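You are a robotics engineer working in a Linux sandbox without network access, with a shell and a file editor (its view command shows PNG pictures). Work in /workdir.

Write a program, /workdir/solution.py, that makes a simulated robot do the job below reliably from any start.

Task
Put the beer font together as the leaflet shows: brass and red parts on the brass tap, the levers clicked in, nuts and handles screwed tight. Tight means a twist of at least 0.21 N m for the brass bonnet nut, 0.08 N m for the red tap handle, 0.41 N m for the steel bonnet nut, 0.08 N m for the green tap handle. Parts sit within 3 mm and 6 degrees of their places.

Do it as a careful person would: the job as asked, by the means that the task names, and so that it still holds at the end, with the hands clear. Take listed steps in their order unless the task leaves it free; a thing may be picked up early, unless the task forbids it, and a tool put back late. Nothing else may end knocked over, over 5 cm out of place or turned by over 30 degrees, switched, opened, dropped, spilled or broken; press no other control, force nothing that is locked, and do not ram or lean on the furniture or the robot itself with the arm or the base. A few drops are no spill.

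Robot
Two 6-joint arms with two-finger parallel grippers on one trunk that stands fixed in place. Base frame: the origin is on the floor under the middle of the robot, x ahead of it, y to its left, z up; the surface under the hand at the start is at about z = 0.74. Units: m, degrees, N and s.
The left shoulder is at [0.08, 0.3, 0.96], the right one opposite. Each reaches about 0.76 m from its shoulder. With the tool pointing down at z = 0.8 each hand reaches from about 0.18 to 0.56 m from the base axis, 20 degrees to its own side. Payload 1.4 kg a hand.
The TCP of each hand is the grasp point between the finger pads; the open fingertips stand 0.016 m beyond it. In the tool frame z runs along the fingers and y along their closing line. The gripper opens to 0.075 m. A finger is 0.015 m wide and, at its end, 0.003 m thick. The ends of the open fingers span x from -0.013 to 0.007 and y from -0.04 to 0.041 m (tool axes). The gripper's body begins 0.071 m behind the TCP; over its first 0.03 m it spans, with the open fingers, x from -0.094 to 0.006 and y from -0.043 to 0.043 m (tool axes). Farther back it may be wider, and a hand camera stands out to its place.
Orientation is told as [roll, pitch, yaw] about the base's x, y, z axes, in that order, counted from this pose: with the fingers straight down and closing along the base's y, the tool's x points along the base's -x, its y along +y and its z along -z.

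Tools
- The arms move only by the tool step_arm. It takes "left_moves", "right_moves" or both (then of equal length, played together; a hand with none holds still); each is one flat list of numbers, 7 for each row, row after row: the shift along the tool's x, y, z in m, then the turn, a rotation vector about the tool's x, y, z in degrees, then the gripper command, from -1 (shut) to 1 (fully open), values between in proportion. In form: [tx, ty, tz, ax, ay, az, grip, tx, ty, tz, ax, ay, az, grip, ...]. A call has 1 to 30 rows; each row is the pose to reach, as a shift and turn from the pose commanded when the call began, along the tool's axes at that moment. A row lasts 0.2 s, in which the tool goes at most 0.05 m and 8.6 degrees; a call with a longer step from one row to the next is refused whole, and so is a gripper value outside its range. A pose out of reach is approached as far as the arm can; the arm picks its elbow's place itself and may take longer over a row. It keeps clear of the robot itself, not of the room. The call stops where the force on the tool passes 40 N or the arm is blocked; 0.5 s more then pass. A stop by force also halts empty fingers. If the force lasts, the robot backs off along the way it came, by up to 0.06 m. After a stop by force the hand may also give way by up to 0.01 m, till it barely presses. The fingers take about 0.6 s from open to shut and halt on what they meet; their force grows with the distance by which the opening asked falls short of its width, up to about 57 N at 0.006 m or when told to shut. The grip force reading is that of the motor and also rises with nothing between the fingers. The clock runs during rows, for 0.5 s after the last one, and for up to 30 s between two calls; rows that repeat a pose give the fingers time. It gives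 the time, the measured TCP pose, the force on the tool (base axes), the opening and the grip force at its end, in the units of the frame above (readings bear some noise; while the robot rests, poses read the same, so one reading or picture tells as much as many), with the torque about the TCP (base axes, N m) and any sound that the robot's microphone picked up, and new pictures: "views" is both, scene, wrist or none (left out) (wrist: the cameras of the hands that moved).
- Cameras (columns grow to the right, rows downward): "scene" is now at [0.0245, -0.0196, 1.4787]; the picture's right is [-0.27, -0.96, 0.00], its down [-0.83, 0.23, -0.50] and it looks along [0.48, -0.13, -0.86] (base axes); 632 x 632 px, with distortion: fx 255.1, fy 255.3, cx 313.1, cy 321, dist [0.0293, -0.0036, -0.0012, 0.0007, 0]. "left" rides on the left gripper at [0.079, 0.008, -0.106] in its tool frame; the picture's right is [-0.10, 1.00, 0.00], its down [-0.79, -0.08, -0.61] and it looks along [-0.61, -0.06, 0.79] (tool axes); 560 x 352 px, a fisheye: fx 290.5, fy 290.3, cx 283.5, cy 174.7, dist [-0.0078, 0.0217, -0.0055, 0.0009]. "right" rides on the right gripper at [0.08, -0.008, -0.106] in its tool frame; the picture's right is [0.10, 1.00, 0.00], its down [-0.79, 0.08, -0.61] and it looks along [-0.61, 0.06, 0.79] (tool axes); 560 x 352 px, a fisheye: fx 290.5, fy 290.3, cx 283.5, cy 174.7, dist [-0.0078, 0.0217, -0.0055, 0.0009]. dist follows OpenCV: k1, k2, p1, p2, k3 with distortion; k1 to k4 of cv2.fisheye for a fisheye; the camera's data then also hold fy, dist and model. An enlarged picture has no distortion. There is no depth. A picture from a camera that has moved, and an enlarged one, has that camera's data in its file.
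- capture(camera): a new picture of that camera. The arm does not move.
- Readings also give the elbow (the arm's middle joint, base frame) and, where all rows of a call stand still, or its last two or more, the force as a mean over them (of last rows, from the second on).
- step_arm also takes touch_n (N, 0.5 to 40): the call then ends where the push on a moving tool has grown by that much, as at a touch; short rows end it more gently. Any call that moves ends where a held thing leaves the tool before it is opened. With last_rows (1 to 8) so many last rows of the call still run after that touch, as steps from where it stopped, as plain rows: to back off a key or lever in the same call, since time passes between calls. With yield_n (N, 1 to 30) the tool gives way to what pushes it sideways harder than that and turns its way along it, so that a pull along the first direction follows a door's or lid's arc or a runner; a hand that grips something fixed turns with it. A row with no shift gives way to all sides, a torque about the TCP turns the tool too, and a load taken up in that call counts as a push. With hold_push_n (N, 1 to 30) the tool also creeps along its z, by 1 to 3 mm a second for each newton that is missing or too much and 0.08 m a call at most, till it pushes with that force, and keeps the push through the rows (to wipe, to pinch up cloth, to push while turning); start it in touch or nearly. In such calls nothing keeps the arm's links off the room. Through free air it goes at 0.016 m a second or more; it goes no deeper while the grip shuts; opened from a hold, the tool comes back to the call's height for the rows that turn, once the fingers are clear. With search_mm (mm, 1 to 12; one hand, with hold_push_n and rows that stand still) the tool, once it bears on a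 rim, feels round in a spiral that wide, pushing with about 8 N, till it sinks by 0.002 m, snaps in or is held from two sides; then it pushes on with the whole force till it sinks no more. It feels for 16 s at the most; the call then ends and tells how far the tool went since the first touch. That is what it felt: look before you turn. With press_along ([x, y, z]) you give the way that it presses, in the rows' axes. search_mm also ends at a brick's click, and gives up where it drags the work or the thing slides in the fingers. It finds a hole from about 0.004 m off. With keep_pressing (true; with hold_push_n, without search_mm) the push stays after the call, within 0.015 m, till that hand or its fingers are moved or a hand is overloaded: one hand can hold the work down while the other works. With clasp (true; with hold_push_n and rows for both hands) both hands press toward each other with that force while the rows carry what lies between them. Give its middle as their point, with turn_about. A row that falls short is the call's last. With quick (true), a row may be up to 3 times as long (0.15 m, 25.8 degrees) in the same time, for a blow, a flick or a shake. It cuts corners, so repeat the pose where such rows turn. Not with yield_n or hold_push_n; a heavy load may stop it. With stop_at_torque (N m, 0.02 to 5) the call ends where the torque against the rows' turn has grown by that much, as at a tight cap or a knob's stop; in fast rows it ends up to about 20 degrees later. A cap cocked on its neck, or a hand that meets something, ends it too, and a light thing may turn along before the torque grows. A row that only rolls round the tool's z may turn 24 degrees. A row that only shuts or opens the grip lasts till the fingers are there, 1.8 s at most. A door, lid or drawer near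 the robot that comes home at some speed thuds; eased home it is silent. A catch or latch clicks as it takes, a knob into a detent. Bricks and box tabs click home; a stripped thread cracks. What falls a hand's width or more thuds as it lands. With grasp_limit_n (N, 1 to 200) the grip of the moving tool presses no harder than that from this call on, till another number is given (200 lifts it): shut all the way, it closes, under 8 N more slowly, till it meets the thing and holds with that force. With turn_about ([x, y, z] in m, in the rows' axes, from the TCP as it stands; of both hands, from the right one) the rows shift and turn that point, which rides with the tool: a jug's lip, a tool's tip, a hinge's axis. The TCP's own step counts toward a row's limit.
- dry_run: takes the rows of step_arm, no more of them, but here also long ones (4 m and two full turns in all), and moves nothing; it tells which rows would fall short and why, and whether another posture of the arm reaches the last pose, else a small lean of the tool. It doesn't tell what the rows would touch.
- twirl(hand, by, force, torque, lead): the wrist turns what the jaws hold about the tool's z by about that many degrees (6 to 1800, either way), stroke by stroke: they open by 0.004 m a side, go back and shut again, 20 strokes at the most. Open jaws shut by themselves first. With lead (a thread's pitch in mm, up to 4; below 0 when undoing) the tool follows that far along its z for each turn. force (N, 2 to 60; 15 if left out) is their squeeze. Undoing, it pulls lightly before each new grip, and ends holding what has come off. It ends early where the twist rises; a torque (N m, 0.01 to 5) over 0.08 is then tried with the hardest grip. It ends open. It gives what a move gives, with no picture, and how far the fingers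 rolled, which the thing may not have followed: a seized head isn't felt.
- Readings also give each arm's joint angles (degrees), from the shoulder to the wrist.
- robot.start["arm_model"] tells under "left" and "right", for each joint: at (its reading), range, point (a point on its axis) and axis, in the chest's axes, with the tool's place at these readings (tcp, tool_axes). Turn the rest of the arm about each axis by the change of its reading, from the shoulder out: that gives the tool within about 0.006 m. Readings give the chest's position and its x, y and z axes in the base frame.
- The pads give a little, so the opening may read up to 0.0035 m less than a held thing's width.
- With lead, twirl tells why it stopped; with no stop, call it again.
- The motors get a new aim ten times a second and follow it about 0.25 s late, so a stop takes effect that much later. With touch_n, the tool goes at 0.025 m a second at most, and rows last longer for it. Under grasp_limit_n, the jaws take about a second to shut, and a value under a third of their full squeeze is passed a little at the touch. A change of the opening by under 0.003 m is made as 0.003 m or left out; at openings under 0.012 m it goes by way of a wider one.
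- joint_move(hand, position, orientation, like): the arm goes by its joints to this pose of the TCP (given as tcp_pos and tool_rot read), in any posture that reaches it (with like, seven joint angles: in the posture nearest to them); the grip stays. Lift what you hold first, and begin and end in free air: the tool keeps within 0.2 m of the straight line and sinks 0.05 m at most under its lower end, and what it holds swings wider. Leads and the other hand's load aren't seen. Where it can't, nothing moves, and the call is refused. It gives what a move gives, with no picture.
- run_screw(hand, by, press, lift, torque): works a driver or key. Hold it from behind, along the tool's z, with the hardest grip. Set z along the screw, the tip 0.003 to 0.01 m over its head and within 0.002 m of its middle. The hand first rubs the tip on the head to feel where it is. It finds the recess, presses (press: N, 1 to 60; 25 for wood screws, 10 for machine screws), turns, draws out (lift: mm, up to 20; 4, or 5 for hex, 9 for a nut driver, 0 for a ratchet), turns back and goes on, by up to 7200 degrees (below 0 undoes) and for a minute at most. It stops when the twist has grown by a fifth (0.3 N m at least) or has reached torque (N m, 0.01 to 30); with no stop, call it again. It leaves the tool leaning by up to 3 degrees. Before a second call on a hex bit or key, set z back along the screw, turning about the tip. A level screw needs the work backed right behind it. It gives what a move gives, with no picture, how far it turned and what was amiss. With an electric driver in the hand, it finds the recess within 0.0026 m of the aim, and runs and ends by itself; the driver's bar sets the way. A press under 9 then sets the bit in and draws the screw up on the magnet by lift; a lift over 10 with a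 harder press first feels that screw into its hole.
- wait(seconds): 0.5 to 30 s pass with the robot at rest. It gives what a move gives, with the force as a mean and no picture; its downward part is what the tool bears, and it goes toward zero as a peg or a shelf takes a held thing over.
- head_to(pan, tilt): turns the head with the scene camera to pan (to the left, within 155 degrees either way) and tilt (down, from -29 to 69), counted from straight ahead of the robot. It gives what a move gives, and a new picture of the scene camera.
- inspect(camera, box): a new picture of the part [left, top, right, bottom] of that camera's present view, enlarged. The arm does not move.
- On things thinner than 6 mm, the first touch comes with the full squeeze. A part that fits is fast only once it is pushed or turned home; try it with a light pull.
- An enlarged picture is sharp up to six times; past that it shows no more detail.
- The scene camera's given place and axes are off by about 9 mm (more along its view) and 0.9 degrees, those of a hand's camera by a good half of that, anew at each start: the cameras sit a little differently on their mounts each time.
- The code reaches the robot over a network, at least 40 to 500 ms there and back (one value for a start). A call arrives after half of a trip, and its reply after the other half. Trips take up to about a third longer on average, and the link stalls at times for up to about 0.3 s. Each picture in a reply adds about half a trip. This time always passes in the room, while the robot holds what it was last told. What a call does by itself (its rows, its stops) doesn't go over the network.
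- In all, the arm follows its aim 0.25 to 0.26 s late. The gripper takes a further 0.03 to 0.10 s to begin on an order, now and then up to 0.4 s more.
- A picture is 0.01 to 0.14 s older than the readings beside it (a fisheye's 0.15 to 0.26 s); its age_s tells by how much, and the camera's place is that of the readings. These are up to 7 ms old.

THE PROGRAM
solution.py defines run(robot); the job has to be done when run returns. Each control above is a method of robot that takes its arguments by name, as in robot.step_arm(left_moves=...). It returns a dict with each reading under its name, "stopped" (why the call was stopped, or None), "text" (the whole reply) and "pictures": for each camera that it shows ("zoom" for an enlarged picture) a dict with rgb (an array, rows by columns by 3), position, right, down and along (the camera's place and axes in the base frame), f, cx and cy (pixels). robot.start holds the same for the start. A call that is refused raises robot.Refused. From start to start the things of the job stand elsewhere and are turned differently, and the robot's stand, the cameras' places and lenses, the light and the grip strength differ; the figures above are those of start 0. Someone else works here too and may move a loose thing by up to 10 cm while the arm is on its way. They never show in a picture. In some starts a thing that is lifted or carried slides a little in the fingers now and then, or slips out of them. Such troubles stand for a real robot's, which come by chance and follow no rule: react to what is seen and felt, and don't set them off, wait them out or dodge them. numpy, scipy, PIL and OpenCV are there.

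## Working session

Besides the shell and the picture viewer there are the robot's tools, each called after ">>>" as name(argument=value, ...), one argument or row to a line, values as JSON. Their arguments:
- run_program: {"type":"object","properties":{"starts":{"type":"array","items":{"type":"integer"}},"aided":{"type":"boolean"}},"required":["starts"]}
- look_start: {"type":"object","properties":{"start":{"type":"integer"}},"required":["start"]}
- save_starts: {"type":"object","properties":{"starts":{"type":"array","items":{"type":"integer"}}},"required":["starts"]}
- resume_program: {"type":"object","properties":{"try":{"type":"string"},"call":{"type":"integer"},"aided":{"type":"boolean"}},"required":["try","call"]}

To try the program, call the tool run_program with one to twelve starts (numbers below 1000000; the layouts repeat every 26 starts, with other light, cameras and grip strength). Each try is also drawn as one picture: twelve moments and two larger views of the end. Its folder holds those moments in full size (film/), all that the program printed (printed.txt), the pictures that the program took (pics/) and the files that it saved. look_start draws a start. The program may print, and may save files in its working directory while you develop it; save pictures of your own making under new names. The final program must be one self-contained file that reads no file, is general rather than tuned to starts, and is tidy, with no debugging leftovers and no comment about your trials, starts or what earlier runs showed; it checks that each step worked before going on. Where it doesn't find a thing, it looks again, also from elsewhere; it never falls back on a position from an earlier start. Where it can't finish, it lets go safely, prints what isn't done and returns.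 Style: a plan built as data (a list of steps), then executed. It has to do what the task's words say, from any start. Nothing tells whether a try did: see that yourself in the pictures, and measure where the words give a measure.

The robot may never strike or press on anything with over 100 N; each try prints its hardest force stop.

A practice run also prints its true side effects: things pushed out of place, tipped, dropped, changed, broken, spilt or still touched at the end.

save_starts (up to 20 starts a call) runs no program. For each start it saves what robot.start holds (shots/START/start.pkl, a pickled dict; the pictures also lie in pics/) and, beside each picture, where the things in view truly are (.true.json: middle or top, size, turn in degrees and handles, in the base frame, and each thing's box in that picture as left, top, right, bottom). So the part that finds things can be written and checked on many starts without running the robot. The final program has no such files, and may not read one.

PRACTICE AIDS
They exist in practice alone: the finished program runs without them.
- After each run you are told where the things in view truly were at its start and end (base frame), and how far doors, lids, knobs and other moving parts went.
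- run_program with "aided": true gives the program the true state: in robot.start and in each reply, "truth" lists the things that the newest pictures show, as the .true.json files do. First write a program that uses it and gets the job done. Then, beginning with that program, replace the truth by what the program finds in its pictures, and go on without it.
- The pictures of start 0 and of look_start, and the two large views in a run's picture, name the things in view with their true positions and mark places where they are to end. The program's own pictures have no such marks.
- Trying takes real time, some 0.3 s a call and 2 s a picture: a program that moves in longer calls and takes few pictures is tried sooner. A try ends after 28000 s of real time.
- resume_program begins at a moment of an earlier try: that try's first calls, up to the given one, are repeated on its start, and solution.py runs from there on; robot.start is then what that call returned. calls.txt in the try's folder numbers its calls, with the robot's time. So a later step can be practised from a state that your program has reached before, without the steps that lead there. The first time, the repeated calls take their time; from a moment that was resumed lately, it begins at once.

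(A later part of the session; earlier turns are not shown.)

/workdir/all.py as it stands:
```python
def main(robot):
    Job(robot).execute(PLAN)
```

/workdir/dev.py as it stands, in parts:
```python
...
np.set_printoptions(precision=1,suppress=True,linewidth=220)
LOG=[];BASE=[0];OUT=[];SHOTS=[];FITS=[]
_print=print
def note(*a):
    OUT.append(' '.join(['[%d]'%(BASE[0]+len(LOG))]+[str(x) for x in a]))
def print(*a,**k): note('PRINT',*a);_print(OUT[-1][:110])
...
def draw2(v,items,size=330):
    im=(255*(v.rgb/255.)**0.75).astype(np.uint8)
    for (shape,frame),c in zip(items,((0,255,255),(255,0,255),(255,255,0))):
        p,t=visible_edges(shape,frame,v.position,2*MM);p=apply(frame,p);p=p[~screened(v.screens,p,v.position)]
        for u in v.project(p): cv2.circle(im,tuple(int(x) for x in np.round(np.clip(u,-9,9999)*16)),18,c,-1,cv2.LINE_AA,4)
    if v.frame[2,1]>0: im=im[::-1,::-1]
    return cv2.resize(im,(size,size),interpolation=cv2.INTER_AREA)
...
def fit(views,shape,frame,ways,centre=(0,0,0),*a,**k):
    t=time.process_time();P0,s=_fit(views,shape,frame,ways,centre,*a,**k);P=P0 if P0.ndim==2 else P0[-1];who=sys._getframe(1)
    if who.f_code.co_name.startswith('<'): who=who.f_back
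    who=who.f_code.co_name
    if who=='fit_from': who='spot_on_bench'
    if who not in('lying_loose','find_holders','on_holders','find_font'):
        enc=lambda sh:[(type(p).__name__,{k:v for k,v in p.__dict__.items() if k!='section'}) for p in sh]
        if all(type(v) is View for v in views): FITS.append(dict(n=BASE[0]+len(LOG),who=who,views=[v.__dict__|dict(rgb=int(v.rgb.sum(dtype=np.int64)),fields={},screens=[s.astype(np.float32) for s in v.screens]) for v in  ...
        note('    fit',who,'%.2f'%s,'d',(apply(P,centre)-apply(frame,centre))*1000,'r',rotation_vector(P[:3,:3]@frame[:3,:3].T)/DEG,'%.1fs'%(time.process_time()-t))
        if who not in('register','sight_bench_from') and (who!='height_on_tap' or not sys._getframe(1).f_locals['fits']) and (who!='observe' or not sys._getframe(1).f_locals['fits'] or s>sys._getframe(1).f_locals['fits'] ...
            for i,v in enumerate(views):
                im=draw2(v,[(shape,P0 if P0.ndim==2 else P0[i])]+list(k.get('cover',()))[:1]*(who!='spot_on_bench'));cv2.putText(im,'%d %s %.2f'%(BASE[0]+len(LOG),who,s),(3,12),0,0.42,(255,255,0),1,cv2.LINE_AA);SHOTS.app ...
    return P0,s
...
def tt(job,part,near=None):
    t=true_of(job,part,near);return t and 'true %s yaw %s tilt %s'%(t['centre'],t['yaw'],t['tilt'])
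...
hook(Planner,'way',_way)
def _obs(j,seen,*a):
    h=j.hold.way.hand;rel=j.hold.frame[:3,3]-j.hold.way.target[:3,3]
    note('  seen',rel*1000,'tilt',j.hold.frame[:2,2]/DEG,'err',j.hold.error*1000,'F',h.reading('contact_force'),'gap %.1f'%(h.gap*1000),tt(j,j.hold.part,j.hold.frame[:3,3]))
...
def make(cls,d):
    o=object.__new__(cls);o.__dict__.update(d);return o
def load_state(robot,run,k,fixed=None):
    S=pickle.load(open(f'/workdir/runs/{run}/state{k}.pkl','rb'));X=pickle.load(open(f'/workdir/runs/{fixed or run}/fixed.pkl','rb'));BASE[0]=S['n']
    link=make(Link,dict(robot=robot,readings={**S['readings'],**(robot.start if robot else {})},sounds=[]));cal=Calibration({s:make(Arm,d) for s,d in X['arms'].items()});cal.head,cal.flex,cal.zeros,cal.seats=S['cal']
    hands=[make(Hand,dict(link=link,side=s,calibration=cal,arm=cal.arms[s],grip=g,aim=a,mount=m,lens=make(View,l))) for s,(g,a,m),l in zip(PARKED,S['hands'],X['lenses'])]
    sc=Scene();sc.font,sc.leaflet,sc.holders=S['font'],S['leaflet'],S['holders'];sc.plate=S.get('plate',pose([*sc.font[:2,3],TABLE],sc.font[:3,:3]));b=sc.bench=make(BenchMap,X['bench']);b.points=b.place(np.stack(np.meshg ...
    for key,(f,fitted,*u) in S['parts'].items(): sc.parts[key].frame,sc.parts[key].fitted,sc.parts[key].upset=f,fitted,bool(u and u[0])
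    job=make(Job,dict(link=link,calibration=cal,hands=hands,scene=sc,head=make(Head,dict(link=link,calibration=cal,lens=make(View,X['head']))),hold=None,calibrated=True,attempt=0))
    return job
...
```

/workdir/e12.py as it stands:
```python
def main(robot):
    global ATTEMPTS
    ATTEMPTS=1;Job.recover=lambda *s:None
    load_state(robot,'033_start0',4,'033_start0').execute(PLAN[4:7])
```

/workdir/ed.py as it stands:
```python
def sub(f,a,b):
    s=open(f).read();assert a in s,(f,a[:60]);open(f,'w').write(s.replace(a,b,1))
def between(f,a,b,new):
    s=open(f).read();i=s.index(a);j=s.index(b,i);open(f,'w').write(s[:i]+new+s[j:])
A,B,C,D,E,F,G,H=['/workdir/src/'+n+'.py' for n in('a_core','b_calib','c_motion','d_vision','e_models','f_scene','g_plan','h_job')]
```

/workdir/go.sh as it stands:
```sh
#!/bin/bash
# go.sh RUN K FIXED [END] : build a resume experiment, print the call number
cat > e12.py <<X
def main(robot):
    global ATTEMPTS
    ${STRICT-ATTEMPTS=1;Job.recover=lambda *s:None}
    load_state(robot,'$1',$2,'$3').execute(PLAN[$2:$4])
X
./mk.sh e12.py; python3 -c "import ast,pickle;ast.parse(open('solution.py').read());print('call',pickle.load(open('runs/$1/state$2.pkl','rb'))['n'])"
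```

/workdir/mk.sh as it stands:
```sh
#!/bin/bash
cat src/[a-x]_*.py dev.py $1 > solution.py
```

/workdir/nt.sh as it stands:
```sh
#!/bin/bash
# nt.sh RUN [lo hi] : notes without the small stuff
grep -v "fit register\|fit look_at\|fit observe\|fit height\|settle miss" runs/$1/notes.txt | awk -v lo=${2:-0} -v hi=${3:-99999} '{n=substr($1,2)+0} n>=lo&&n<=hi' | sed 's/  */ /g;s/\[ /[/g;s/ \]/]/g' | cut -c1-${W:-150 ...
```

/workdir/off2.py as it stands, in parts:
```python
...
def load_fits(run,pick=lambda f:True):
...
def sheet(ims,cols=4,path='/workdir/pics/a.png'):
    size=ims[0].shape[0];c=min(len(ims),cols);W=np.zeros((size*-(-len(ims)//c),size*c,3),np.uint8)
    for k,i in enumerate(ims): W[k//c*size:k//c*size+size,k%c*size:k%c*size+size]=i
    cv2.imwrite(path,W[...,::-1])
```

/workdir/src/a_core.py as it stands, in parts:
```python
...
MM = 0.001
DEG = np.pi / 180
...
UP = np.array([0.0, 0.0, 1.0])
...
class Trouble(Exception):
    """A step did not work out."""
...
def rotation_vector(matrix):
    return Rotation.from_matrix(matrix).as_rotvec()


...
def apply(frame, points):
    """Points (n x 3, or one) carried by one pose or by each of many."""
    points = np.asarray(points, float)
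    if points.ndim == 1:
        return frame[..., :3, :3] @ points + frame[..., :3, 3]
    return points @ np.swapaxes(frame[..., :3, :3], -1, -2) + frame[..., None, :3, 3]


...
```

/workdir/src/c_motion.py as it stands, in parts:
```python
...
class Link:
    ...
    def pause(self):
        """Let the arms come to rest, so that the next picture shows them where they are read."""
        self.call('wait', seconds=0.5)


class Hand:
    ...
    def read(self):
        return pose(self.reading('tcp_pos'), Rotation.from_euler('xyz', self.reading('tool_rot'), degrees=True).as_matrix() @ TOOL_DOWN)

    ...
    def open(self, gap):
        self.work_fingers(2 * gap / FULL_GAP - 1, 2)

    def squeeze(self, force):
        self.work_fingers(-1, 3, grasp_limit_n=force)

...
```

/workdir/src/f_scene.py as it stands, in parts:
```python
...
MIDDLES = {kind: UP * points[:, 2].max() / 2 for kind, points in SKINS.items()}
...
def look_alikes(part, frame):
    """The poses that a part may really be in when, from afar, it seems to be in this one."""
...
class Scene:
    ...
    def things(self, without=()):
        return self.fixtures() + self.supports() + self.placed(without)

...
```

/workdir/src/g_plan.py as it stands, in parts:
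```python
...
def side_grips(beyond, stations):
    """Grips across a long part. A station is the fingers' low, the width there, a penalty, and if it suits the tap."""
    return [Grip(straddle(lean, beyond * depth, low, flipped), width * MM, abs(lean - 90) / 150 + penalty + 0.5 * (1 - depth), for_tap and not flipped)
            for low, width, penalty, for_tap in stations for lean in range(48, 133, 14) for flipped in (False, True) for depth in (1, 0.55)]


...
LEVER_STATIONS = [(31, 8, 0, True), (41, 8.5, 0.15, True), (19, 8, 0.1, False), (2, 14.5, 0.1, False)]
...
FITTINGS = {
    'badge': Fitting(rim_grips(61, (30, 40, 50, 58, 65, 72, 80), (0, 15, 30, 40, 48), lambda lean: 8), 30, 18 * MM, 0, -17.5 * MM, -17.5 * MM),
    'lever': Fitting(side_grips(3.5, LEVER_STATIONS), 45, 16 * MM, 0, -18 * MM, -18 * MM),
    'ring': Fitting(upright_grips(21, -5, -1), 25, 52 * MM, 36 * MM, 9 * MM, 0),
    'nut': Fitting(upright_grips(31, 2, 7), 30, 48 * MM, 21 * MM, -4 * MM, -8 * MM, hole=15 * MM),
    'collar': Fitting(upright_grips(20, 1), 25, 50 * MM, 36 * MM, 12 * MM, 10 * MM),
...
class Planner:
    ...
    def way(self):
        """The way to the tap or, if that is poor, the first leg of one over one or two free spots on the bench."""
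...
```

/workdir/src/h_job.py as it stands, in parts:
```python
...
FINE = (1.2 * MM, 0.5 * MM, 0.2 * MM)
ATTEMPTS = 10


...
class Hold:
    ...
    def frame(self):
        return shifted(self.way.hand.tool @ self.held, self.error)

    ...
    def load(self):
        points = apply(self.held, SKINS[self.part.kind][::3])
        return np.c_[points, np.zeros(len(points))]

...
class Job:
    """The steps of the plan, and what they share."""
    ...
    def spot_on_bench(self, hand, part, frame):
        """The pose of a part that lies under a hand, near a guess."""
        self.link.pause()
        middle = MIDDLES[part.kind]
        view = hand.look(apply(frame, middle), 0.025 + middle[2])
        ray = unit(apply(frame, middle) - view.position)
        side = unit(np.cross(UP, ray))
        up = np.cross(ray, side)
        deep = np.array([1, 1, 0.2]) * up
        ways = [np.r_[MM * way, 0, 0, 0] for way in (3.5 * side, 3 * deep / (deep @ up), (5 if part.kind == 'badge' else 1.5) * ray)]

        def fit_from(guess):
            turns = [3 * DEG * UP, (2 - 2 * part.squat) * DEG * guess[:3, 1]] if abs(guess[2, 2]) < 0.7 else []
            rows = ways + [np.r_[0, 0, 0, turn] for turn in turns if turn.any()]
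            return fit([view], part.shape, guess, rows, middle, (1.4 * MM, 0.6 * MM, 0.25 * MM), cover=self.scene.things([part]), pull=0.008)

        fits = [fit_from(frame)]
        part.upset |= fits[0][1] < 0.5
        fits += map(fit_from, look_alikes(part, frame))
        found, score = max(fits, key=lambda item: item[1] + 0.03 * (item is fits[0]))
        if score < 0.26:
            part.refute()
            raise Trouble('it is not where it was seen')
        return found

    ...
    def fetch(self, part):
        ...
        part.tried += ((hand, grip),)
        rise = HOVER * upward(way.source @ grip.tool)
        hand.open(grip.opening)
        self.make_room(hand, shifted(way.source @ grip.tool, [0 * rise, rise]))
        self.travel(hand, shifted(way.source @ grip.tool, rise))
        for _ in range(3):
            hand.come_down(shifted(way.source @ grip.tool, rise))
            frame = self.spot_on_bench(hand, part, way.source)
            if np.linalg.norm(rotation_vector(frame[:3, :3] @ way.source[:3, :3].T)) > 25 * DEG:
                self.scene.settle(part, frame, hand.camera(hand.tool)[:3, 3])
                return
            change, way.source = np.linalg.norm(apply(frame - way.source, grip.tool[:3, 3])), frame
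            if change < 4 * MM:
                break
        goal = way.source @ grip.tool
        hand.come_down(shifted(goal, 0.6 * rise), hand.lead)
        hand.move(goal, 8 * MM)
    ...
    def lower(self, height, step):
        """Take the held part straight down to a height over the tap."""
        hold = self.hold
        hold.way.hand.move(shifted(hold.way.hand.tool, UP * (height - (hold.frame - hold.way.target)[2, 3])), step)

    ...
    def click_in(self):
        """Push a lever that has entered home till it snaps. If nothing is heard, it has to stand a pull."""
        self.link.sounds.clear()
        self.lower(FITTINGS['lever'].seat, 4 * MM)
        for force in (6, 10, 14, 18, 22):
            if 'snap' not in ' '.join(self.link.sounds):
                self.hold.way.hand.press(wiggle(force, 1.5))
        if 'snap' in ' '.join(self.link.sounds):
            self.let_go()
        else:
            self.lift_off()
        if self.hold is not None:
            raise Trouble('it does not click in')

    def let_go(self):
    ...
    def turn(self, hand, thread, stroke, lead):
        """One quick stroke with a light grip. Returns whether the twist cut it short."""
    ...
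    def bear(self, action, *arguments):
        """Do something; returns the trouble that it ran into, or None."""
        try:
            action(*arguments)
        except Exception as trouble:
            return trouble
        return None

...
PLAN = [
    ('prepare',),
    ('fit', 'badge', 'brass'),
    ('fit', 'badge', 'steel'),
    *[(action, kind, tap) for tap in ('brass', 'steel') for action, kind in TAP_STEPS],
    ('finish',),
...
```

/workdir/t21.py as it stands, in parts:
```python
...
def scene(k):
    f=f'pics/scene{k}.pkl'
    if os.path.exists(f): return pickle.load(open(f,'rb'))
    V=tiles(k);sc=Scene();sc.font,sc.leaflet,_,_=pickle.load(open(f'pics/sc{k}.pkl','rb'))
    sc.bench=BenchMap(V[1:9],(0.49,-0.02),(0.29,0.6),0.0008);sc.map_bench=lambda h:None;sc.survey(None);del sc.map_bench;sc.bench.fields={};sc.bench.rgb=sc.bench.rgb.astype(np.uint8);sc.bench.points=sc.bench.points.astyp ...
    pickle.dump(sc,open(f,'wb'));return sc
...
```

View /workdir/pics/a.png

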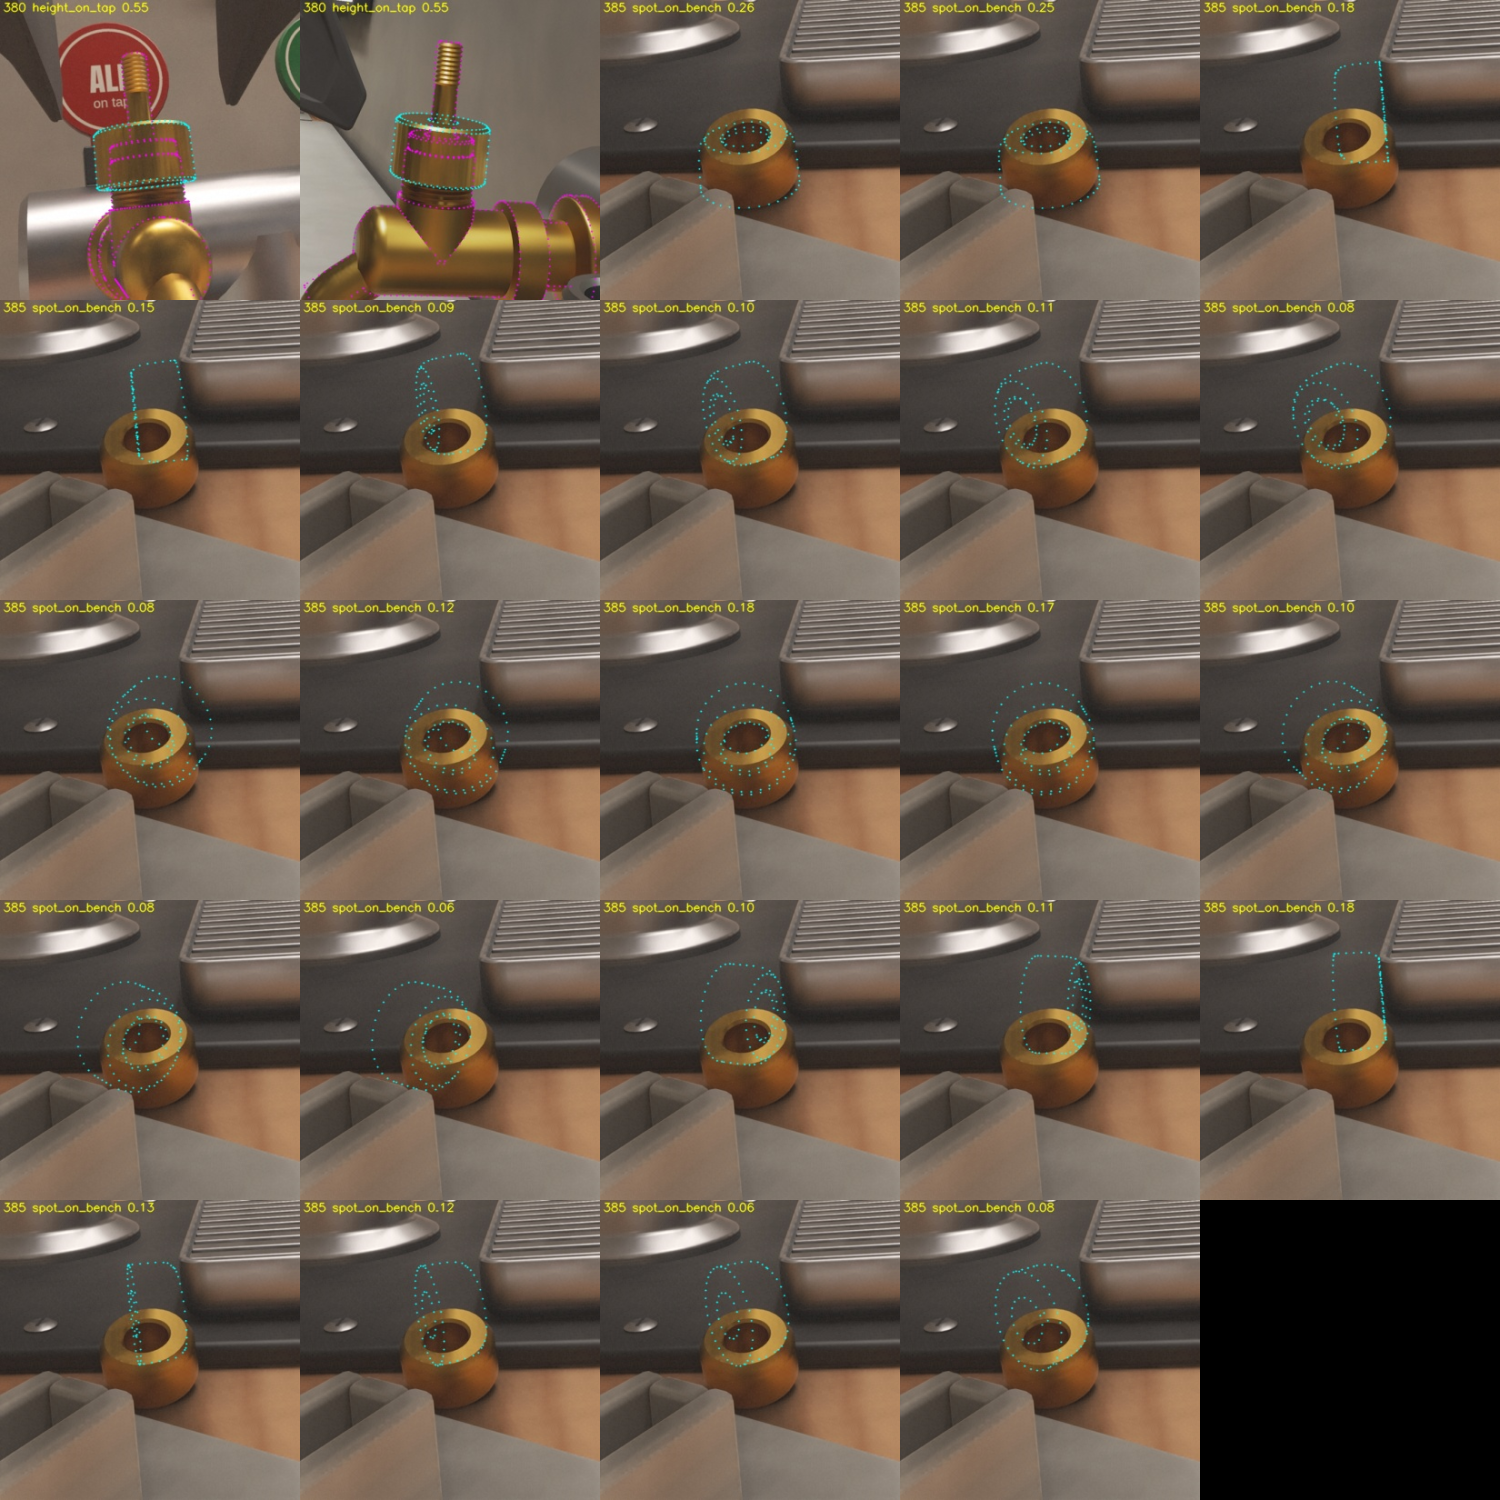

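```bash
cd /workdir && python3 - <<'X'
from ed import *
between(H,"        def fit_from(guess):","        if score < 0.26:",'''        def fit_from(guess, tipping=0):
            turns = [3 * UP, (2 - 2 * part.squat) * guess[:3, 1]] if abs(guess[2, 2]) < 0.7 else []
            rows = ways + [np.r_[0, 0, 0, turn * DEG] for turn in [*turns, *tipping * np.eye(3)[:2]] if turn.any()]
            found, score = fit([view], part.shape, guess, rows, middle, (1.4 * MM, 0.6 * MM, 0.25 * MM), cover=self.scene.things([part]), pull=0.008)
            return found, score + 0.03 * (guess is frame) - 0.08 * bool(tipping)

        fits = [fit_from(frame)]
        part.upset |= fits[0][1] < 0.53
        fits += map(fit_from, look_alikes(part, frame))
        if part.squat and part.upset:
            best = [guess for guess, _ in sorted(fits, key=lambda item: -item[1])[:2]]
            fits += [fit_from(guess, 12) for guess in (frame, *best, *(guess for guess, _ in fits[1:] if abs(guess[2, 2]) > 0.7))]
        found, score = max(fits, key=lambda item: item[1])
''')
sub(H,"        if score < 0.26:","        if score < 0.29:")
s=open('dev.py').read()
s=s.replace("""    if who not in('lying_loose','find_holders','on_holders','find_font'):
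""","""    if who=='spot_on_bench':
        SPOT.append((views[0],shape,P,s))
        if len(SPOT)>1: return P0,s
    if who not in('lying_loose','find_holders','on_holders','find_font'):
""").replace("        note('    fit',who,","        if who=='spot_on_bench': return P0,s\n        note('    fit',who,").replace("SHOTS=[];FITS=[]","SHOTS=[];FITS=[];SPOT=[]")
s=s.replace("def _obs(j,seen,*a):","""_spot=Job.spot_on_bench
def _spotted(j,hand,part,frame):
    SPOT.clear();P=None
    try: P=_spot(j,hand,part,frame);return P
    finally:
        if SPOT:
            v,shape,Q,s=max(SPOT,key=lambda i:i[3]+(i[2] is P));m=MIDDLES[part.kind];n=BASE[0]+len(LOG)
            note('    spot %.2f (first %.2f of %d)'%(s,SPOT[0][3],len(SPOT)),'d',(apply(Q,m)-apply(frame,m))*1000,'r',rotation_vector(Q[:3,:3]@frame[:3,:3].T)/DEG,'tilt %.0f'%np.degrees(np.arccos(np.clip(Q[2,2],-1,1))),tt(j,part,apply(Q,m)))
            im=draw2(v,[(shape,Q)]);cv2.putText(im,'%d spot %.2f'%(n,s),(3,12),0,0.42,(255,255,0),1,cv2.LINE_AA);SHOTS.append((n,cv2.imencode('.jpg',im[...,::-1])[1]))
Job.spot_on_bench=_spotted
def _obs(j,seen,*a):""")
open('dev.py','w').write(s)
X
cat > t90.py <<'X'
exec(open('/workdir/off2.py').read())
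import sys
def test(run,k,kind,tap,lo,hi,upset=False):
    job=load_state(None,run,k);part=job.scene.parts[kind,tap];seen=set();job.link.pause=lambda:None
    def pick(f):
        if f['who']!='spot_on_bench' or not lo<=f['n']<=hi or f['n'] in seen: return False
        seen.add(f['n']);return True
    for f in load_fits(run,pick):
        hand=make(Hand,dict(look=lambda *a:f['views'][0]));part.upset=upset;BASE[0]=f['n'];t=time.time()
        try: job.spot_on_bench(hand,part,f['frame'])
        except Trouble as e: print(e)
if __name__=='__main__':
    test('059_start25',7,'collar','brass',380,520)
    sheet([cv2.resize(cv2.imdecode(s,1)[...,::-1],(240,240)) for n,s in SHOTS],5)
X
python3 t90.py | cut -c1-130
```

```text
    spot 0.68 (first 0.26 of 38) d [-0.2  3.8 -2.8] r [-19.    0.2   0. ] tilt 19 true [0.597, 0.145, 0.748] yaw 127.0 tilt 19
    spot 0.57 (first 0.24 of 38) d [ 1.3 -3.7  0.9] r [  0.  176.  -29.5] tilt 19 true [0.597, 0.145, 0.748] yaw 127.0 tilt 19
    spot 0.59 (first 0.29 of 38) d [-0.2  2.9 -2.6] r [-19.1  -0.6   0. ] tilt 19 true [0.597, 0.145, 0.748] yaw 127.0 tilt 19
    spot 0.70 (first 0.30 of 38) d [-1.8  0.1  0.9] r [-20.4   1.   -0. ] tilt 20 true [0.597, 0.145, 0.748] yaw 127.0 tilt 19
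    spot 0.58 (first 0.24 of 38) d [ 2.2 -2.4  1.3] r [  0.  176.5 -29.4] tilt 19 true [0.597, 0.145, 0.748] yaw 127.0 tilt 19
    spot 0.57 (first 0.29 of 38) d [-0.5  3.1 -2.4] r [-19.1  -0.2   0. ] tilt 19 true [0.597, 0.145, 0.748] yaw 127.0 tilt 19
    spot 0.71 (first 0.33 of 38) d [-1.7  0.   1.2] r [-20.6   0.6  -0. ] tilt 21 true [0.597, 0.145, 0.748] yaw 127.0 tilt 19
    spot 0.59 (first 0.22 of 38) d [ 1.9 -1.9  1.1] r [  0.  176.5 -28.7] tilt 19 true [0.597, 0.145, 0.748] yaw 127.0 tilt 19
    spot 0.57 (first 0.28 of 38) d [-0.5  2.4 -2.5] r [-19.2  -0.6   0. ] tilt 19 true [0.597, 0.145, 0.748] yaw 127.0 tilt 19
    spot 0.65 (first 0.21 of 38) d [-1.   0.5  0.7] r [-20.1   1.   -0. ] tilt 20 true [0.597, 0.145, 0.748] yaw 127.0 tilt 19
```

View /workdir/pics/a.png

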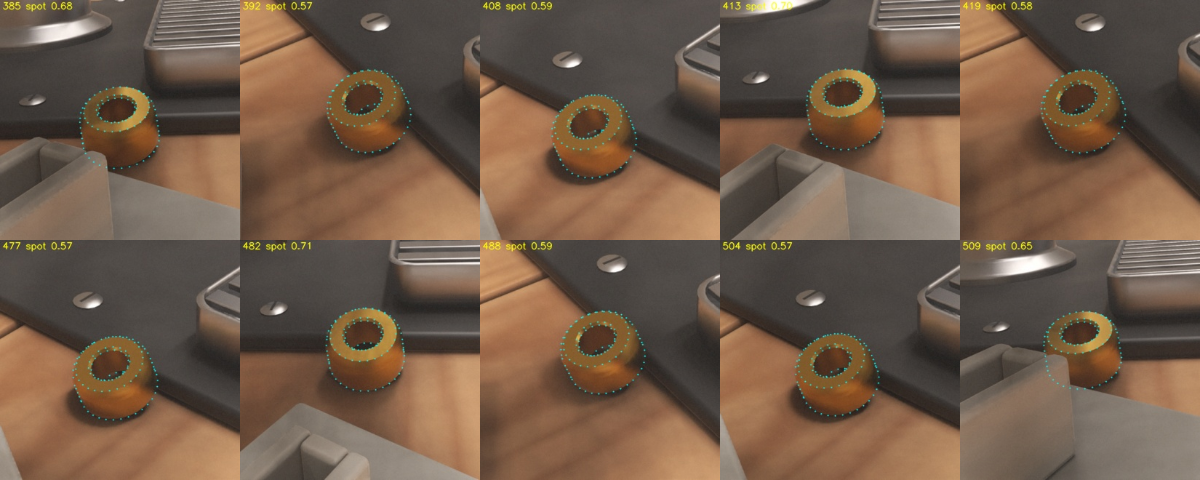

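```bash
cd /workdir && python3 - <<'X'
from ed import *
between(H,"            best = [guess for guess","        found, score = max(fits",'''            ranked = [guess for guess, _ in sorted(fits, key=lambda item: -item[1])]
            fits += [fit_from(guess, 12) for rank, guess in enumerate(ranked) if rank < 2 or abs(guess[2, 2]) > 0.7]
''')
sub(H,"way.source[:3, :3].T)) > 25 * DEG:","way.source[:3, :3].T)) > (10 if part.squat else 25) * DEG:")
X
cat > t91.py <<'X'
s=open('t90.py').read().split("if __name__")[0];exec(s)
import re
for run in sys.argv[1:]:
    N=open(f'runs/{run}/notes.txt').read();st=[(int(a),int(k),d) for a,k,d in re.findall(r'\[(\d+)\] STEP (\d+) (.*) clock',N)]
    for (a,k,d),(b,_,_) in zip(st,st[1:]):
        w=d.split()
        if w[0]=='fit' and w[-1] in('nut','collar'): print(run,d,end=' ');test(run,k,w[-1],w[-2],a,b,True)
X
(python3 t91.py 059_start372 059_start317 048_start17 > o1.txt 2>&1 &); python3 t91.py 059_start377 059_start130 050_start110 > o2.txt 2>&1; sleep 20; cat o1.txt o2.txt | sed 's/  */ /g;s/true.*tilt/true/;s/ d \[.*\] tilt/ tilt/;s/_start/ /;s/fit the//' | cut -c1-100
```

```text
059 372  brass nut spot 0.73 (first 0.73 of 36) tilt 0 true 0
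059 372  brass collar spot 0.71 (first 0.71 of 36) tilt 0 true 0
059 372  steel nut spot 0.70 (first 0.70 of 36) tilt 0 true 0
059 372  steel collar spot 0.65 (first 0.65 of 36) tilt 0 true 0
 spot 0.66 (first 0.66 of 36) tilt 0 true 0
059 317  brass nut spot 0.69 (first 0.69 of 36) tilt 0 true 0
059 317  brass collar spot 0.62 (first 0.62 of 36) tilt 0 true 0
059 317  steel nut spot 0.67 (first 0.67 of 36) tilt 0 true 0
059 317  steel collar spot 0.65 (first 0.65 of 36) tilt 0 true 0
 spot 0.65 (first 0.65 of 36) tilt 0 true 0
048 17  brass nut spot 0.69 (first 0.69 of 36) tilt 0 true 0
 spot 0.69 (first 0.69 of 36) tilt 0 true 0
048 17  brass collar spot 0.64 (first 0.64 of 36) tilt 0 true 0
 spot 0.64 (first 0.64 of 36) tilt 0 true 0
048 17  steel nut spot 0.70 (first 0.70 of 36) tilt 0 true 0
048 17  steel collar spot 0.50 (first 0.18 of 38) tilt 90 true 90
 spot 0.55 (first 0.55 of 37) tilt 90 true 90
 spot 0.58 (first 0.58 of 37) tilt 90 true 90
059 377  brass nut spot 0.67 (first 0.67 of 36) tilt 0 true 0
059 377  brass collar spot 0.61 (first 0.61 of 36) tilt 0 true 0
059 377  steel nut spot 0.70 (first 0.70 of 36) tilt 0 true 0
059 377  steel collar spot 0.61 (first 0.61 of 36) tilt 0 true 0
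059 130  brass nut spot 0.74 (first 0.74 of 36) tilt 0 true 0
059 130  brass collar spot 0.17 (first 0.06 of 38) tilt 28 true 0
it is not where it was seen
059 130  brass collar spot 0.64 (first 0.64 of 36) tilt 0 true 0
 spot 0.60 (first 0.60 of 36) tilt 0 true 0
059 130  steel nut spot 0.73 (first 0.73 of 36) tilt 0 true 0
059 130  steel collar spot 0.68 (first 0.68 of 36) tilt 0 true 0
 spot 0.68 (first 0.68 of 36) tilt 0 true 0
050 110  brass nut spot 0.83 (first 0.83 of 36) tilt 0 true 0
050 110  brass collar spot 0.72 (first 0.72 of 36) tilt 0 true 0
050 110  steel nut spot 0.71 (first 0.71 of 36) tilt 0 true 0
 spot 0.65 (first 0.65 of 36) tilt 0 true 0
050 110  steel collar spot 0.67 (first 0.67 of 36) tilt 0 true 0
```

```bash
cd /workdir && STRICT=pass ./go.sh 059_start25 7 059_start25 8
```

```text
call 380
```

>>> resume_program(
  try="059_start25",
  call=380,
  aided=true,
)

```text
start 25: the program ran to its end; ended at 834 s after 67 calls; force stops 0; side effects: none; picture: runs/060_start25/film.png
truly, at the start (base frame, m): white bearing ring middle [0.411, 0.238, 0.767], turned 99.0 degrees; brass collar middle [0.597, 0.145, 0.748], turned 127.0 degrees; red beer badge middle [0.601, 0.22, 0.797], turned -118.0 degrees; white bearing ring middle [0.463, -0.305, 0.767], turned 99.0 degrees; steel collar middle [0.37, -0.047, 0.745], turned 10.0 degrees; green beer badge middle [0.547, -0.255, 0.797], turned -101.0 degrees; brass tap lever middle [0.365, 0.064, 0.746], turned -161.0 degrees; brass bonnet nut middle [0.453, 0.033, 0.749], turned 79.0 degrees; red tap handle middle [0.411, 0.116, 0.761], turned -87.0 degrees; steel tap lever middle [0.434, -0.166, 0.746], turned -59.0 degrees; steel bonnet nut middle [0.396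, -0.026, 0.749], turned 73.0 degrees; green tap handle middle [0.382, -0.113, 0.752], turned 127.0 degrees; steel parts holder middle [0.464, -0.31, 0.757], turned -81.0 degrees; brass parts holder middle [0.412, 0.234, 0.757], turned -81.0 degrees; green badge holder middle [0.553, -0.225, 0.755], turned -101.0 degrees; red badge holder middle [0.616, 0.247, 0.755], turned -118.0 degrees
truly, at the end (base frame, m): white bearing ring middle [0.578, 0.072, 0.978], turned 167.0 degrees; brass collar middle [0.578, 0.072, 0.991], turned 164.0 degrees; red beer badge middle [0.662, 0.072, 1.017], turned -90.0 degrees; steel collar middle [0.37, -0.047, 0.745], turned 10.0 degrees; green beer badge middle [0.662, -0.052, 1.017], turned -90.0 degrees; brass tap lever middle [0.578, 0.072, 0.985], turned -162.0 degrees; brass bonnet nut middle [0.578, 0.072, 0.977], turned 12.0 degrees; red tap handle middle [0.409, 0.116, 0.761], turned -121.0 degrees; steel tap lever middle [0.434, -0.166, 0.746], turned -59.0 degrees; steel bonnet nut middle [0.396, -0.026, 0.749], turned 73.0 degrees; green tap handle middle [0.382, -0.113, 0.752], turned 127.0 degrees; red badge holder middle [0.616, 0.247, 0.755], turned -118.0 degrees; brass parts holder middle [0.413, 0.234, 0.757], turned -81.0 degrees; green badge holder middle [0.553, -0.225, 0.755], turned -101.0 degrees; steel parts holder middle [0.464, -0.31, 0.757], turned -81.0 degrees
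[447] PRINT The beer font is put together.
```

```bash
cd /workdir && W=190 ./nt.sh 060_start25
```

```text
[380] STEP 7 fit the brass collar clock 698.5 cpu 1
[380] way brass collar left tap m 0.96 w 20 at [598.3 115.6 749.7] take head -80 lean 53 side 0 leave head -30 lean 53 side 0
[385] spot 0.68 (first 0.24 of 36) d [-0.7 3.8 -2.9] r [-19. 0.4 -0.] tilt 19 true [0.597, 0.145, 0.748] yaw 127.0 tilt 19
[392] spot 0.55 (first 0.55 of 37) d [0.5 -3.1 -0.2] r [0. 0. 0.] tilt 19 true [0.597, 0.145, 0.748] yaw 127.0 tilt 19
[392] way brass collar left REGRASP m 0.43 w 20 at [597.5 118.8 748.] take head -81 lean 51 side -4 leave head -70 lean 32 side 0
[397] spot 0.73 (first 0.73 of 36) d [0.5 0.4 -0.8] r [0. 0. 0.] tilt 19 true [0.597, 0.145, 0.748] yaw 127.0 tilt 19
[400] squeeze 25 gap 19.6 F [-1.6 0.1 0.1] head -81 lean 51 side -4
[414] spot 0.74 (first 0.74 of 36) d [-0.6 -1.1 -0.8] r [0. 0. 0.] tilt 0 true [0.496, 0.431, 0.745] yaw 136.0 tilt 0
[414] way brass collar left tap m 1.05 w 20 at [507.1 412.5 745.] take head -60 lean 47 side 0 leave head -30 lean 47 side 0
[419] spot 0.68 (first 0.68 of 36) d [0.6 0.2 -1.6] r [0. 0. 0.] tilt 0 true [0.496, 0.431, 0.745] yaw 136.0 tilt 0
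[423] squeeze 25 gap 19.2 F [-0.4 0.1 1.2] head -60 lean 47 side 0
[427] spotter head 30 lean 90 side -0
[430] seen [0.1 -4.7 49.6] tilt [2.9 -1.1] err [-0.6 -4.2 1.9] F [0.2 -0.1 0.] gap 19.2 true [0.578, 0.067, 1.03] yaw 166.0 tilt 2
[434] seen [-0.4 0.7 39.9] tilt [-0.3 -0.1] err [-0.6 -4.4 2.1] F [2.1 -0.2 0.7] gap 19.2 true [0.577, 0.073, 1.021] yaw 164.0 tilt 1
[438] seen [-0.2 0.5 31.9] tilt [-1.2 -0.4] err [-0.7 -4.2 2.3] F [1.5 -0.9 0.3] gap 19.2 true [0.578, 0.073, 1.013] yaw 164.0 tilt 2
[442] seen [0.1 0.6 10.2] tilt [-1. -0.6] err [-0.6 -4. 2.] F [0.9 -0.8 0.9] gap 19.2 true [0.578, 0.073, 0.991] yaw 164.0 tilt 2
[447] on tap 10.0 (10.0) score 0.58 true [0.578, 0.072, 0.991] yaw 164.0 tilt 0
[447] PRINT The beer font is put together.
[447] END clock None cpu 26
```

```bash
cd /workdir && python3 - <<'X'
import pickle,numpy as np,glob
for run in sorted(glob.glob('runs/0[45]*/log.pkl')):
    L=pickle.load(open(run,'rb'))
    for i,d in enumerate(L):
        if d.get('stopped') and 'left the tool' in d['stopped']:
            side='left' if 'left hand' in d['stopped'] else 'right'
            tcp=np.array(d[side+'_tcp_pos']);T=L[i-1].get('truth',[])
            prev=np.array(L[i-1][side+'_tcp_pos'])
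            t=min(T,key=lambda t:np.linalg.norm(np.array(t['centre'])-prev)) if T else None
            tr=[]
            for e in L[i-1:i+6]:
                for u in e.get('truth',[]):
                    if t and u['name']==t['name'] and ('ring' not in u['name'] or abs(u['centre'][1]-t['centre'][1])<0.25) and (not tr or tr[-1]!=u['centre']): tr.append(u['centre'])
            print(run.split('/')[1],i,t and t['name'],'tcp z',tcp[2],'gap',d[side+'_finger_gap'],L[i+1][side+'_finger_gap'] if i+1<len(L) else '', 'from',tr[:1],'to',tr[-1:])
X
```

```text
043_start33 572 steel tap lever tcp z 0.8181 gap 0.0002 0.0002 from [[0.492, -0.455, 0.782]] to [[0.553, -0.375, 0.747]]
044_start55 790 green tap handle tcp z 0.7877 gap 0.0 0.0 from [[0.438, -0.195, 0.752]] to [[0.434, -0.2, 0.752]]
048_start18 328 brass bonnet nut tcp z 0.8029 gap 0.0 0.0 from [[0.653, 0.058, 0.781]] to [[0.648, 0.179, 0.749]]
048_start18 367 brass bonnet nut tcp z 0.8486 gap 0.0 0.0 from [[0.645, 0.18, 0.784]] to [[0.671, 0.129, 0.749]]
048_start18 720 steel tap lever tcp z 0.8445 gap 0.0 0.0 from [[0.343, -0.139, 0.828]] to [[0.377, -0.075, 0.747]]
049_start114 420 red tap handle tcp z 0.7984 gap 0.0 0.0 from [[0.354, -0.012, 0.752]] to [[0.367, -0.005, 0.752]]
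049_start114 577 steel tap lever tcp z 0.8515 gap 0.0 0.0 from [[0.389, -0.444, 0.943]] to [[0.346, -0.101, 0.747]]
049_start114 625 steel tap lever tcp z 1.0421 gap 0.0 0.0 from [[0.347, -0.533, 0.783]] to [[0.475, -0.321, 0.747]]
049_start115 789 steel collar tcp z 0.9224 gap 0.0 0.0 from [[0.395, -0.17, 0.782]] to [[0.345, -0.176, 0.745]]
050_start108 284 brass bonnet nut tcp z 0.8796 gap 0.0112 0.0 from [[0.523, 0.306, 0.787]] to [[0.521, 0.274, 0.749]]
050_start111 418 brass collar tcp z 0.924 gap 0.0003 0.0003 from [[0.633, 0.205, 0.781]] to [[0.639, 0.116, 0.745]]
059_start362 195 brass tap lever tcp z 0.7911 gap 0.0 0.0 from [[0.449, 0.323, 0.746]] to [[0.488, -0.056, 0.007]]
```

```bash
cd /workdir && cat > e17.py <<'X'
def main(robot):
    job=load_state(robot,'RUN',KK,'RUN');FITTINGS['lever'].squeeze=SQ
    job.recover=lambda *a:None
    def confirm(*a): raise Trouble('done')
    job.post_spotter=confirm
    t=job.bear(job.fit,*PLAN[KK][1:]);note(t)
    for k in range(3): job.link.pause()
    last=None
    for d in LOG:
        for u in d.get('truth',[]):
            if u['name']==PLAN[KK][2]+' tap lever' and u['centre']!=last: last=u['centre'];_print(d['clock'],u['centre'],u['yaw'],u['tilt'],(d.get('stopped') or '')[:60])
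X
cat > slip.sh <<'X'
#!/bin/bash
sed "s/RUN/$1/g;s/KK/$2/g;s/SQ/$3/" e17.py > e12.py; ./mk.sh e12.py; python3 -c "import pickle;print('call',pickle.load(open('runs/$1/state$2.pkl','rb'))['n'])"
X
chmod +x slip.sh; ./slip.sh 059_start362 3 20
```

```text
call 187
```

>>> resume_program(
  try="059_start362",
  call=187,
  aided=true,
)

```text
start 362: the program ran to its end; ended at 373 s after 13 calls; force stops 0; side effects: none; picture: runs/061_start362/film.png
truly, at the start (base frame, m): white bearing ring middle [0.425, 0.184, 0.767], turned 78.0 degrees; brass collar middle [0.44, -0.071, 0.745], turned 89.0 degrees; red beer badge middle [0.52, 0.212, 0.797], turned -101.0 degrees; white bearing ring middle [0.481, -0.324, 0.767], turned 102.0 degrees; steel collar middle [0.395, -0.387, 0.745], turned 162.0 degrees; green beer badge middle [0.592, -0.425, 0.797], turned -74.0 degrees; brass tap lever middle [0.449, 0.323, 0.746], turned -170.0 degrees; brass bonnet nut middle [0.553, 0.128, 0.749], turned -107.0 degrees; red tap handle middle [0.531, 0.079, 0.752], turned 124.0 degrees; steel tap lever middle [0.593, -0.513, 0.746], turned 128.0 degrees; steel bonnet nut middle [0.419, -0.129, 0.749], turned -168.0 degrees; green tap handle middle [0.387, -0.26, 0.752], turned -173.0 degrees; steel parts holder middle [0.483, -0.329, 0.757], turned -78.0 degrees; brass parts holder middle [0.424, 0.179, 0.757], turned -102.0 degrees; red badge holder middle [0.525, 0.242, 0.755], turned -101.0 degrees; green badge holder middle [0.584, -0.396, 0.755], turned -74.0 degrees
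truly, at the end (base frame, m): white bearing ring middle [0.425, 0.184, 0.767], turned 78.0 degrees; brass collar middle [0.44, -0.071, 0.745], turned 89.0 degrees; red beer badge middle [0.66, -0.028, 1.017], turned -90.0 degrees; white bearing ring middle [0.481, -0.324, 0.767], turned 102.0 degrees; steel collar middle [0.395, -0.387, 0.745], turned 162.0 degrees; green beer badge middle [0.662, -0.152, 1.017], turned -90.0 degrees; brass tap lever middle [0.446, 0.31, 0.747], turned -170.0 degrees; brass bonnet nut middle [0.553, 0.128, 0.749], turned -107.0 degrees; red tap handle middle [0.531, 0.079, 0.752], turned 124.0 degrees; steel tap lever middle [0.593, -0.513, 0.746], turned 128.0 degrees; steel bonnet nut middle [0.419, -0.129, 0.749], turned -168.0 degrees; green tap handle middle [0.387, -0.26, 0.752], turned -173.0 degrees; red badge holder middle [0.525, 0.241, 0.755], turned -101.0 degrees; brass parts holder middle [0.424, 0.179, 0.757], turned -102.0 degrees; folded teal t-shirt middle [0.306, 0.596, 0.77], turned -89.0 degrees; folded teal t-shirt middle [0.307, 0.601, 0.79], turned -90.0 degrees
352.5 [0.449, 0.323, 0.746] -170.0 94 
368.0 [0.446, 0.31, 0.747] -170.0 94 stopped in row 6 (left hand): the held thing left the tool;
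```

```bash
cd /workdir && ./slip.sh 059_start362 3 40
```

```text
call 187
```

>>> resume_program(
  try="059_start362",
  call=187,
  aided=true,
)

```text
start 362: the program ran to its end; ended at 379 s after 14 calls; force stops 0; side effects: bf brass lever is still touched; picture: runs/062_start362/film.png
truly, at the start (base frame, m): white bearing ring middle [0.425, 0.184, 0.767], turned 78.0 degrees; brass collar middle [0.44, -0.071, 0.745], turned 89.0 degrees; red beer badge middle [0.52, 0.212, 0.797], turned -101.0 degrees; white bearing ring middle [0.481, -0.324, 0.767], turned 102.0 degrees; steel collar middle [0.395, -0.387, 0.745], turned 162.0 degrees; green beer badge middle [0.592, -0.425, 0.797], turned -74.0 degrees; brass tap lever middle [0.449, 0.323, 0.746], turned -170.0 degrees; brass bonnet nut middle [0.553, 0.128, 0.749], turned -107.0 degrees; red tap handle middle [0.531, 0.079, 0.752], turned 124.0 degrees; steel tap lever middle [0.593, -0.513, 0.746], turned 128.0 degrees; steel bonnet nut middle [0.419, -0.129, 0.749], turned -168.0 degrees; green tap handle middle [0.387, -0.26, 0.752], turned -173.0 degrees; steel parts holder middle [0.483, -0.329, 0.757], turned -78.0 degrees; brass parts holder middle [0.424, 0.179, 0.757], turned -102.0 degrees; red badge holder middle [0.525, 0.242, 0.755], turned -101.0 degrees; green badge holder middle [0.584, -0.396, 0.755], turned -74.0 degrees
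truly, at the end (base frame, m): white bearing ring middle [0.425, 0.184, 0.767], turned 78.0 degrees; brass collar middle [0.44, -0.071, 0.745], turned 89.0 degrees; red beer badge middle [0.66, -0.028, 1.017], turned -90.0 degrees; white bearing ring middle [0.481, -0.324, 0.767], turned 102.0 degrees; steel collar middle [0.395, -0.387, 0.745], turned 162.0 degrees; green beer badge middle [0.662, -0.152, 1.017], turned -90.0 degrees; brass tap lever middle [0.577, -0.028, 1.019], turned 133.0 degrees; brass bonnet nut middle [0.553, 0.128, 0.749], turned -107.0 degrees; red tap handle middle [0.531, 0.079, 0.752], turned 124.0 degrees; steel tap lever middle [0.593, -0.513, 0.746], turned 128.0 degrees; steel bonnet nut middle [0.419, -0.129, 0.749], turned -168.0 degrees; green tap handle middle [0.387, -0.26, 0.752], turned -173.0 degrees; leaflet middle [0.722, -0.432, 0.888], turned -88.0 degrees; steel parts holder middle [0.483, -0.329, 0.757], turned -78.0 degrees; brass parts holder middle [0.424, 0.179, 0.757], turned -102.0 degrees; red badge holder middle [0.525, 0.241, 0.755], turned -101.0 degrees
352.4 [0.449, 0.323, 0.746] -170.0 94 
365.6 [0.45, 0.323, 0.746] -169.0 94 
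367.6 [0.45, 0.323, 0.783] -169.0 94 
372.8 [0.58, -0.024, 1.027] 134.0 1 
375.0 [0.577, -0.028, 1.019] 133.0 1
```

```bash
cd /workdir && ./slip.sh 059_start362 3 14
```

```text
call 187
```

>>> resume_program(
  try="059_start362",
  call=187,
  aided=true,
)

```text
start 362: the program ran to its end; ended at 379 s after 14 calls; force stops 0; side effects: bf brass lever is still touched; picture: runs/063_start362/film.png
truly, at the start (base frame, m): white bearing ring middle [0.425, 0.184, 0.767], turned 78.0 degrees; brass collar middle [0.44, -0.071, 0.745], turned 89.0 degrees; red beer badge middle [0.52, 0.212, 0.797], turned -101.0 degrees; white bearing ring middle [0.481, -0.324, 0.767], turned 102.0 degrees; steel collar middle [0.395, -0.387, 0.745], turned 162.0 degrees; green beer badge middle [0.592, -0.425, 0.797], turned -74.0 degrees; brass tap lever middle [0.449, 0.323, 0.746], turned -170.0 degrees; brass bonnet nut middle [0.553, 0.128, 0.749], turned -107.0 degrees; red tap handle middle [0.531, 0.079, 0.752], turned 124.0 degrees; steel tap lever middle [0.593, -0.513, 0.746], turned 128.0 degrees; steel bonnet nut middle [0.419, -0.129, 0.749], turned -168.0 degrees; green tap handle middle [0.387, -0.26, 0.752], turned -173.0 degrees; steel parts holder middle [0.483, -0.329, 0.757], turned -78.0 degrees; brass parts holder middle [0.424, 0.179, 0.757], turned -102.0 degrees; red badge holder middle [0.525, 0.242, 0.755], turned -101.0 degrees; green badge holder middle [0.584, -0.396, 0.755], turned -74.0 degrees
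truly, at the end (base frame, m): white bearing ring middle [0.425, 0.184, 0.767], turned 78.0 degrees; brass collar middle [0.44, -0.071, 0.745], turned 89.0 degrees; red beer badge middle [0.66, -0.028, 1.017], turned -90.0 degrees; white bearing ring middle [0.481, -0.324, 0.767], turned 102.0 degrees; steel collar middle [0.395, -0.387, 0.745], turned 162.0 degrees; green beer badge middle [0.662, -0.152, 1.017], turned -90.0 degrees; brass tap lever middle [0.577, -0.027, 1.019], turned 132.0 degrees; brass bonnet nut middle [0.553, 0.128, 0.749], turned -107.0 degrees; red tap handle middle [0.531, 0.079, 0.752], turned 124.0 degrees; steel tap lever middle [0.593, -0.513, 0.746], turned 128.0 degrees; steel bonnet nut middle [0.419, -0.129, 0.749], turned -168.0 degrees; green tap handle middle [0.387, -0.26, 0.752], turned -173.0 degrees; leaflet middle [0.722, -0.432, 0.888], turned -88.0 degrees; steel parts holder middle [0.483, -0.329, 0.757], turned -78.0 degrees; brass parts holder middle [0.424, 0.179, 0.757], turned -102.0 degrees; red badge holder middle [0.525, 0.241, 0.755], turned -101.0 degrees
352.4 [0.449, 0.323, 0.746] -170.0 94 
365.8 [0.448, 0.323, 0.746] -170.0 94 
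367.7 [0.448, 0.323, 0.782] -170.0 94 
373.0 [0.58, -0.023, 1.028] 133.0 1 
375.2 [0.577, -0.027, 1.02] 132.0 1 
376.4 [0.577, -0.027, 1.019] 132.0 1
```

```bash
cd /workdir && python3 - <<'X'
from ed import *
sub(G,"side_grips(3.5, LEVER_STATIONS), 45,","side_grips(3.5, LEVER_STATIONS), 24,")
sub(H,"""        self.link.sounds.clear()
        self.lower(""","""        self.link.sounds.clear()
        self.hold.way.hand.squeeze(FIRM_GRIP)
        self.lower(""")
sub(H,"ATTEMPTS = 10\n","FIRM_GRIP = 45\nATTEMPTS = 10\n")
sub(H,"""        if self.hold is not None:
            self.bear(self.lift_off)
""","""        for action in (self.check_hold, self.lift_off):
            if self.hold is not None:
                self.bear(action)
""")
X
./mk.sh all.py
```

```text
(no output)
```

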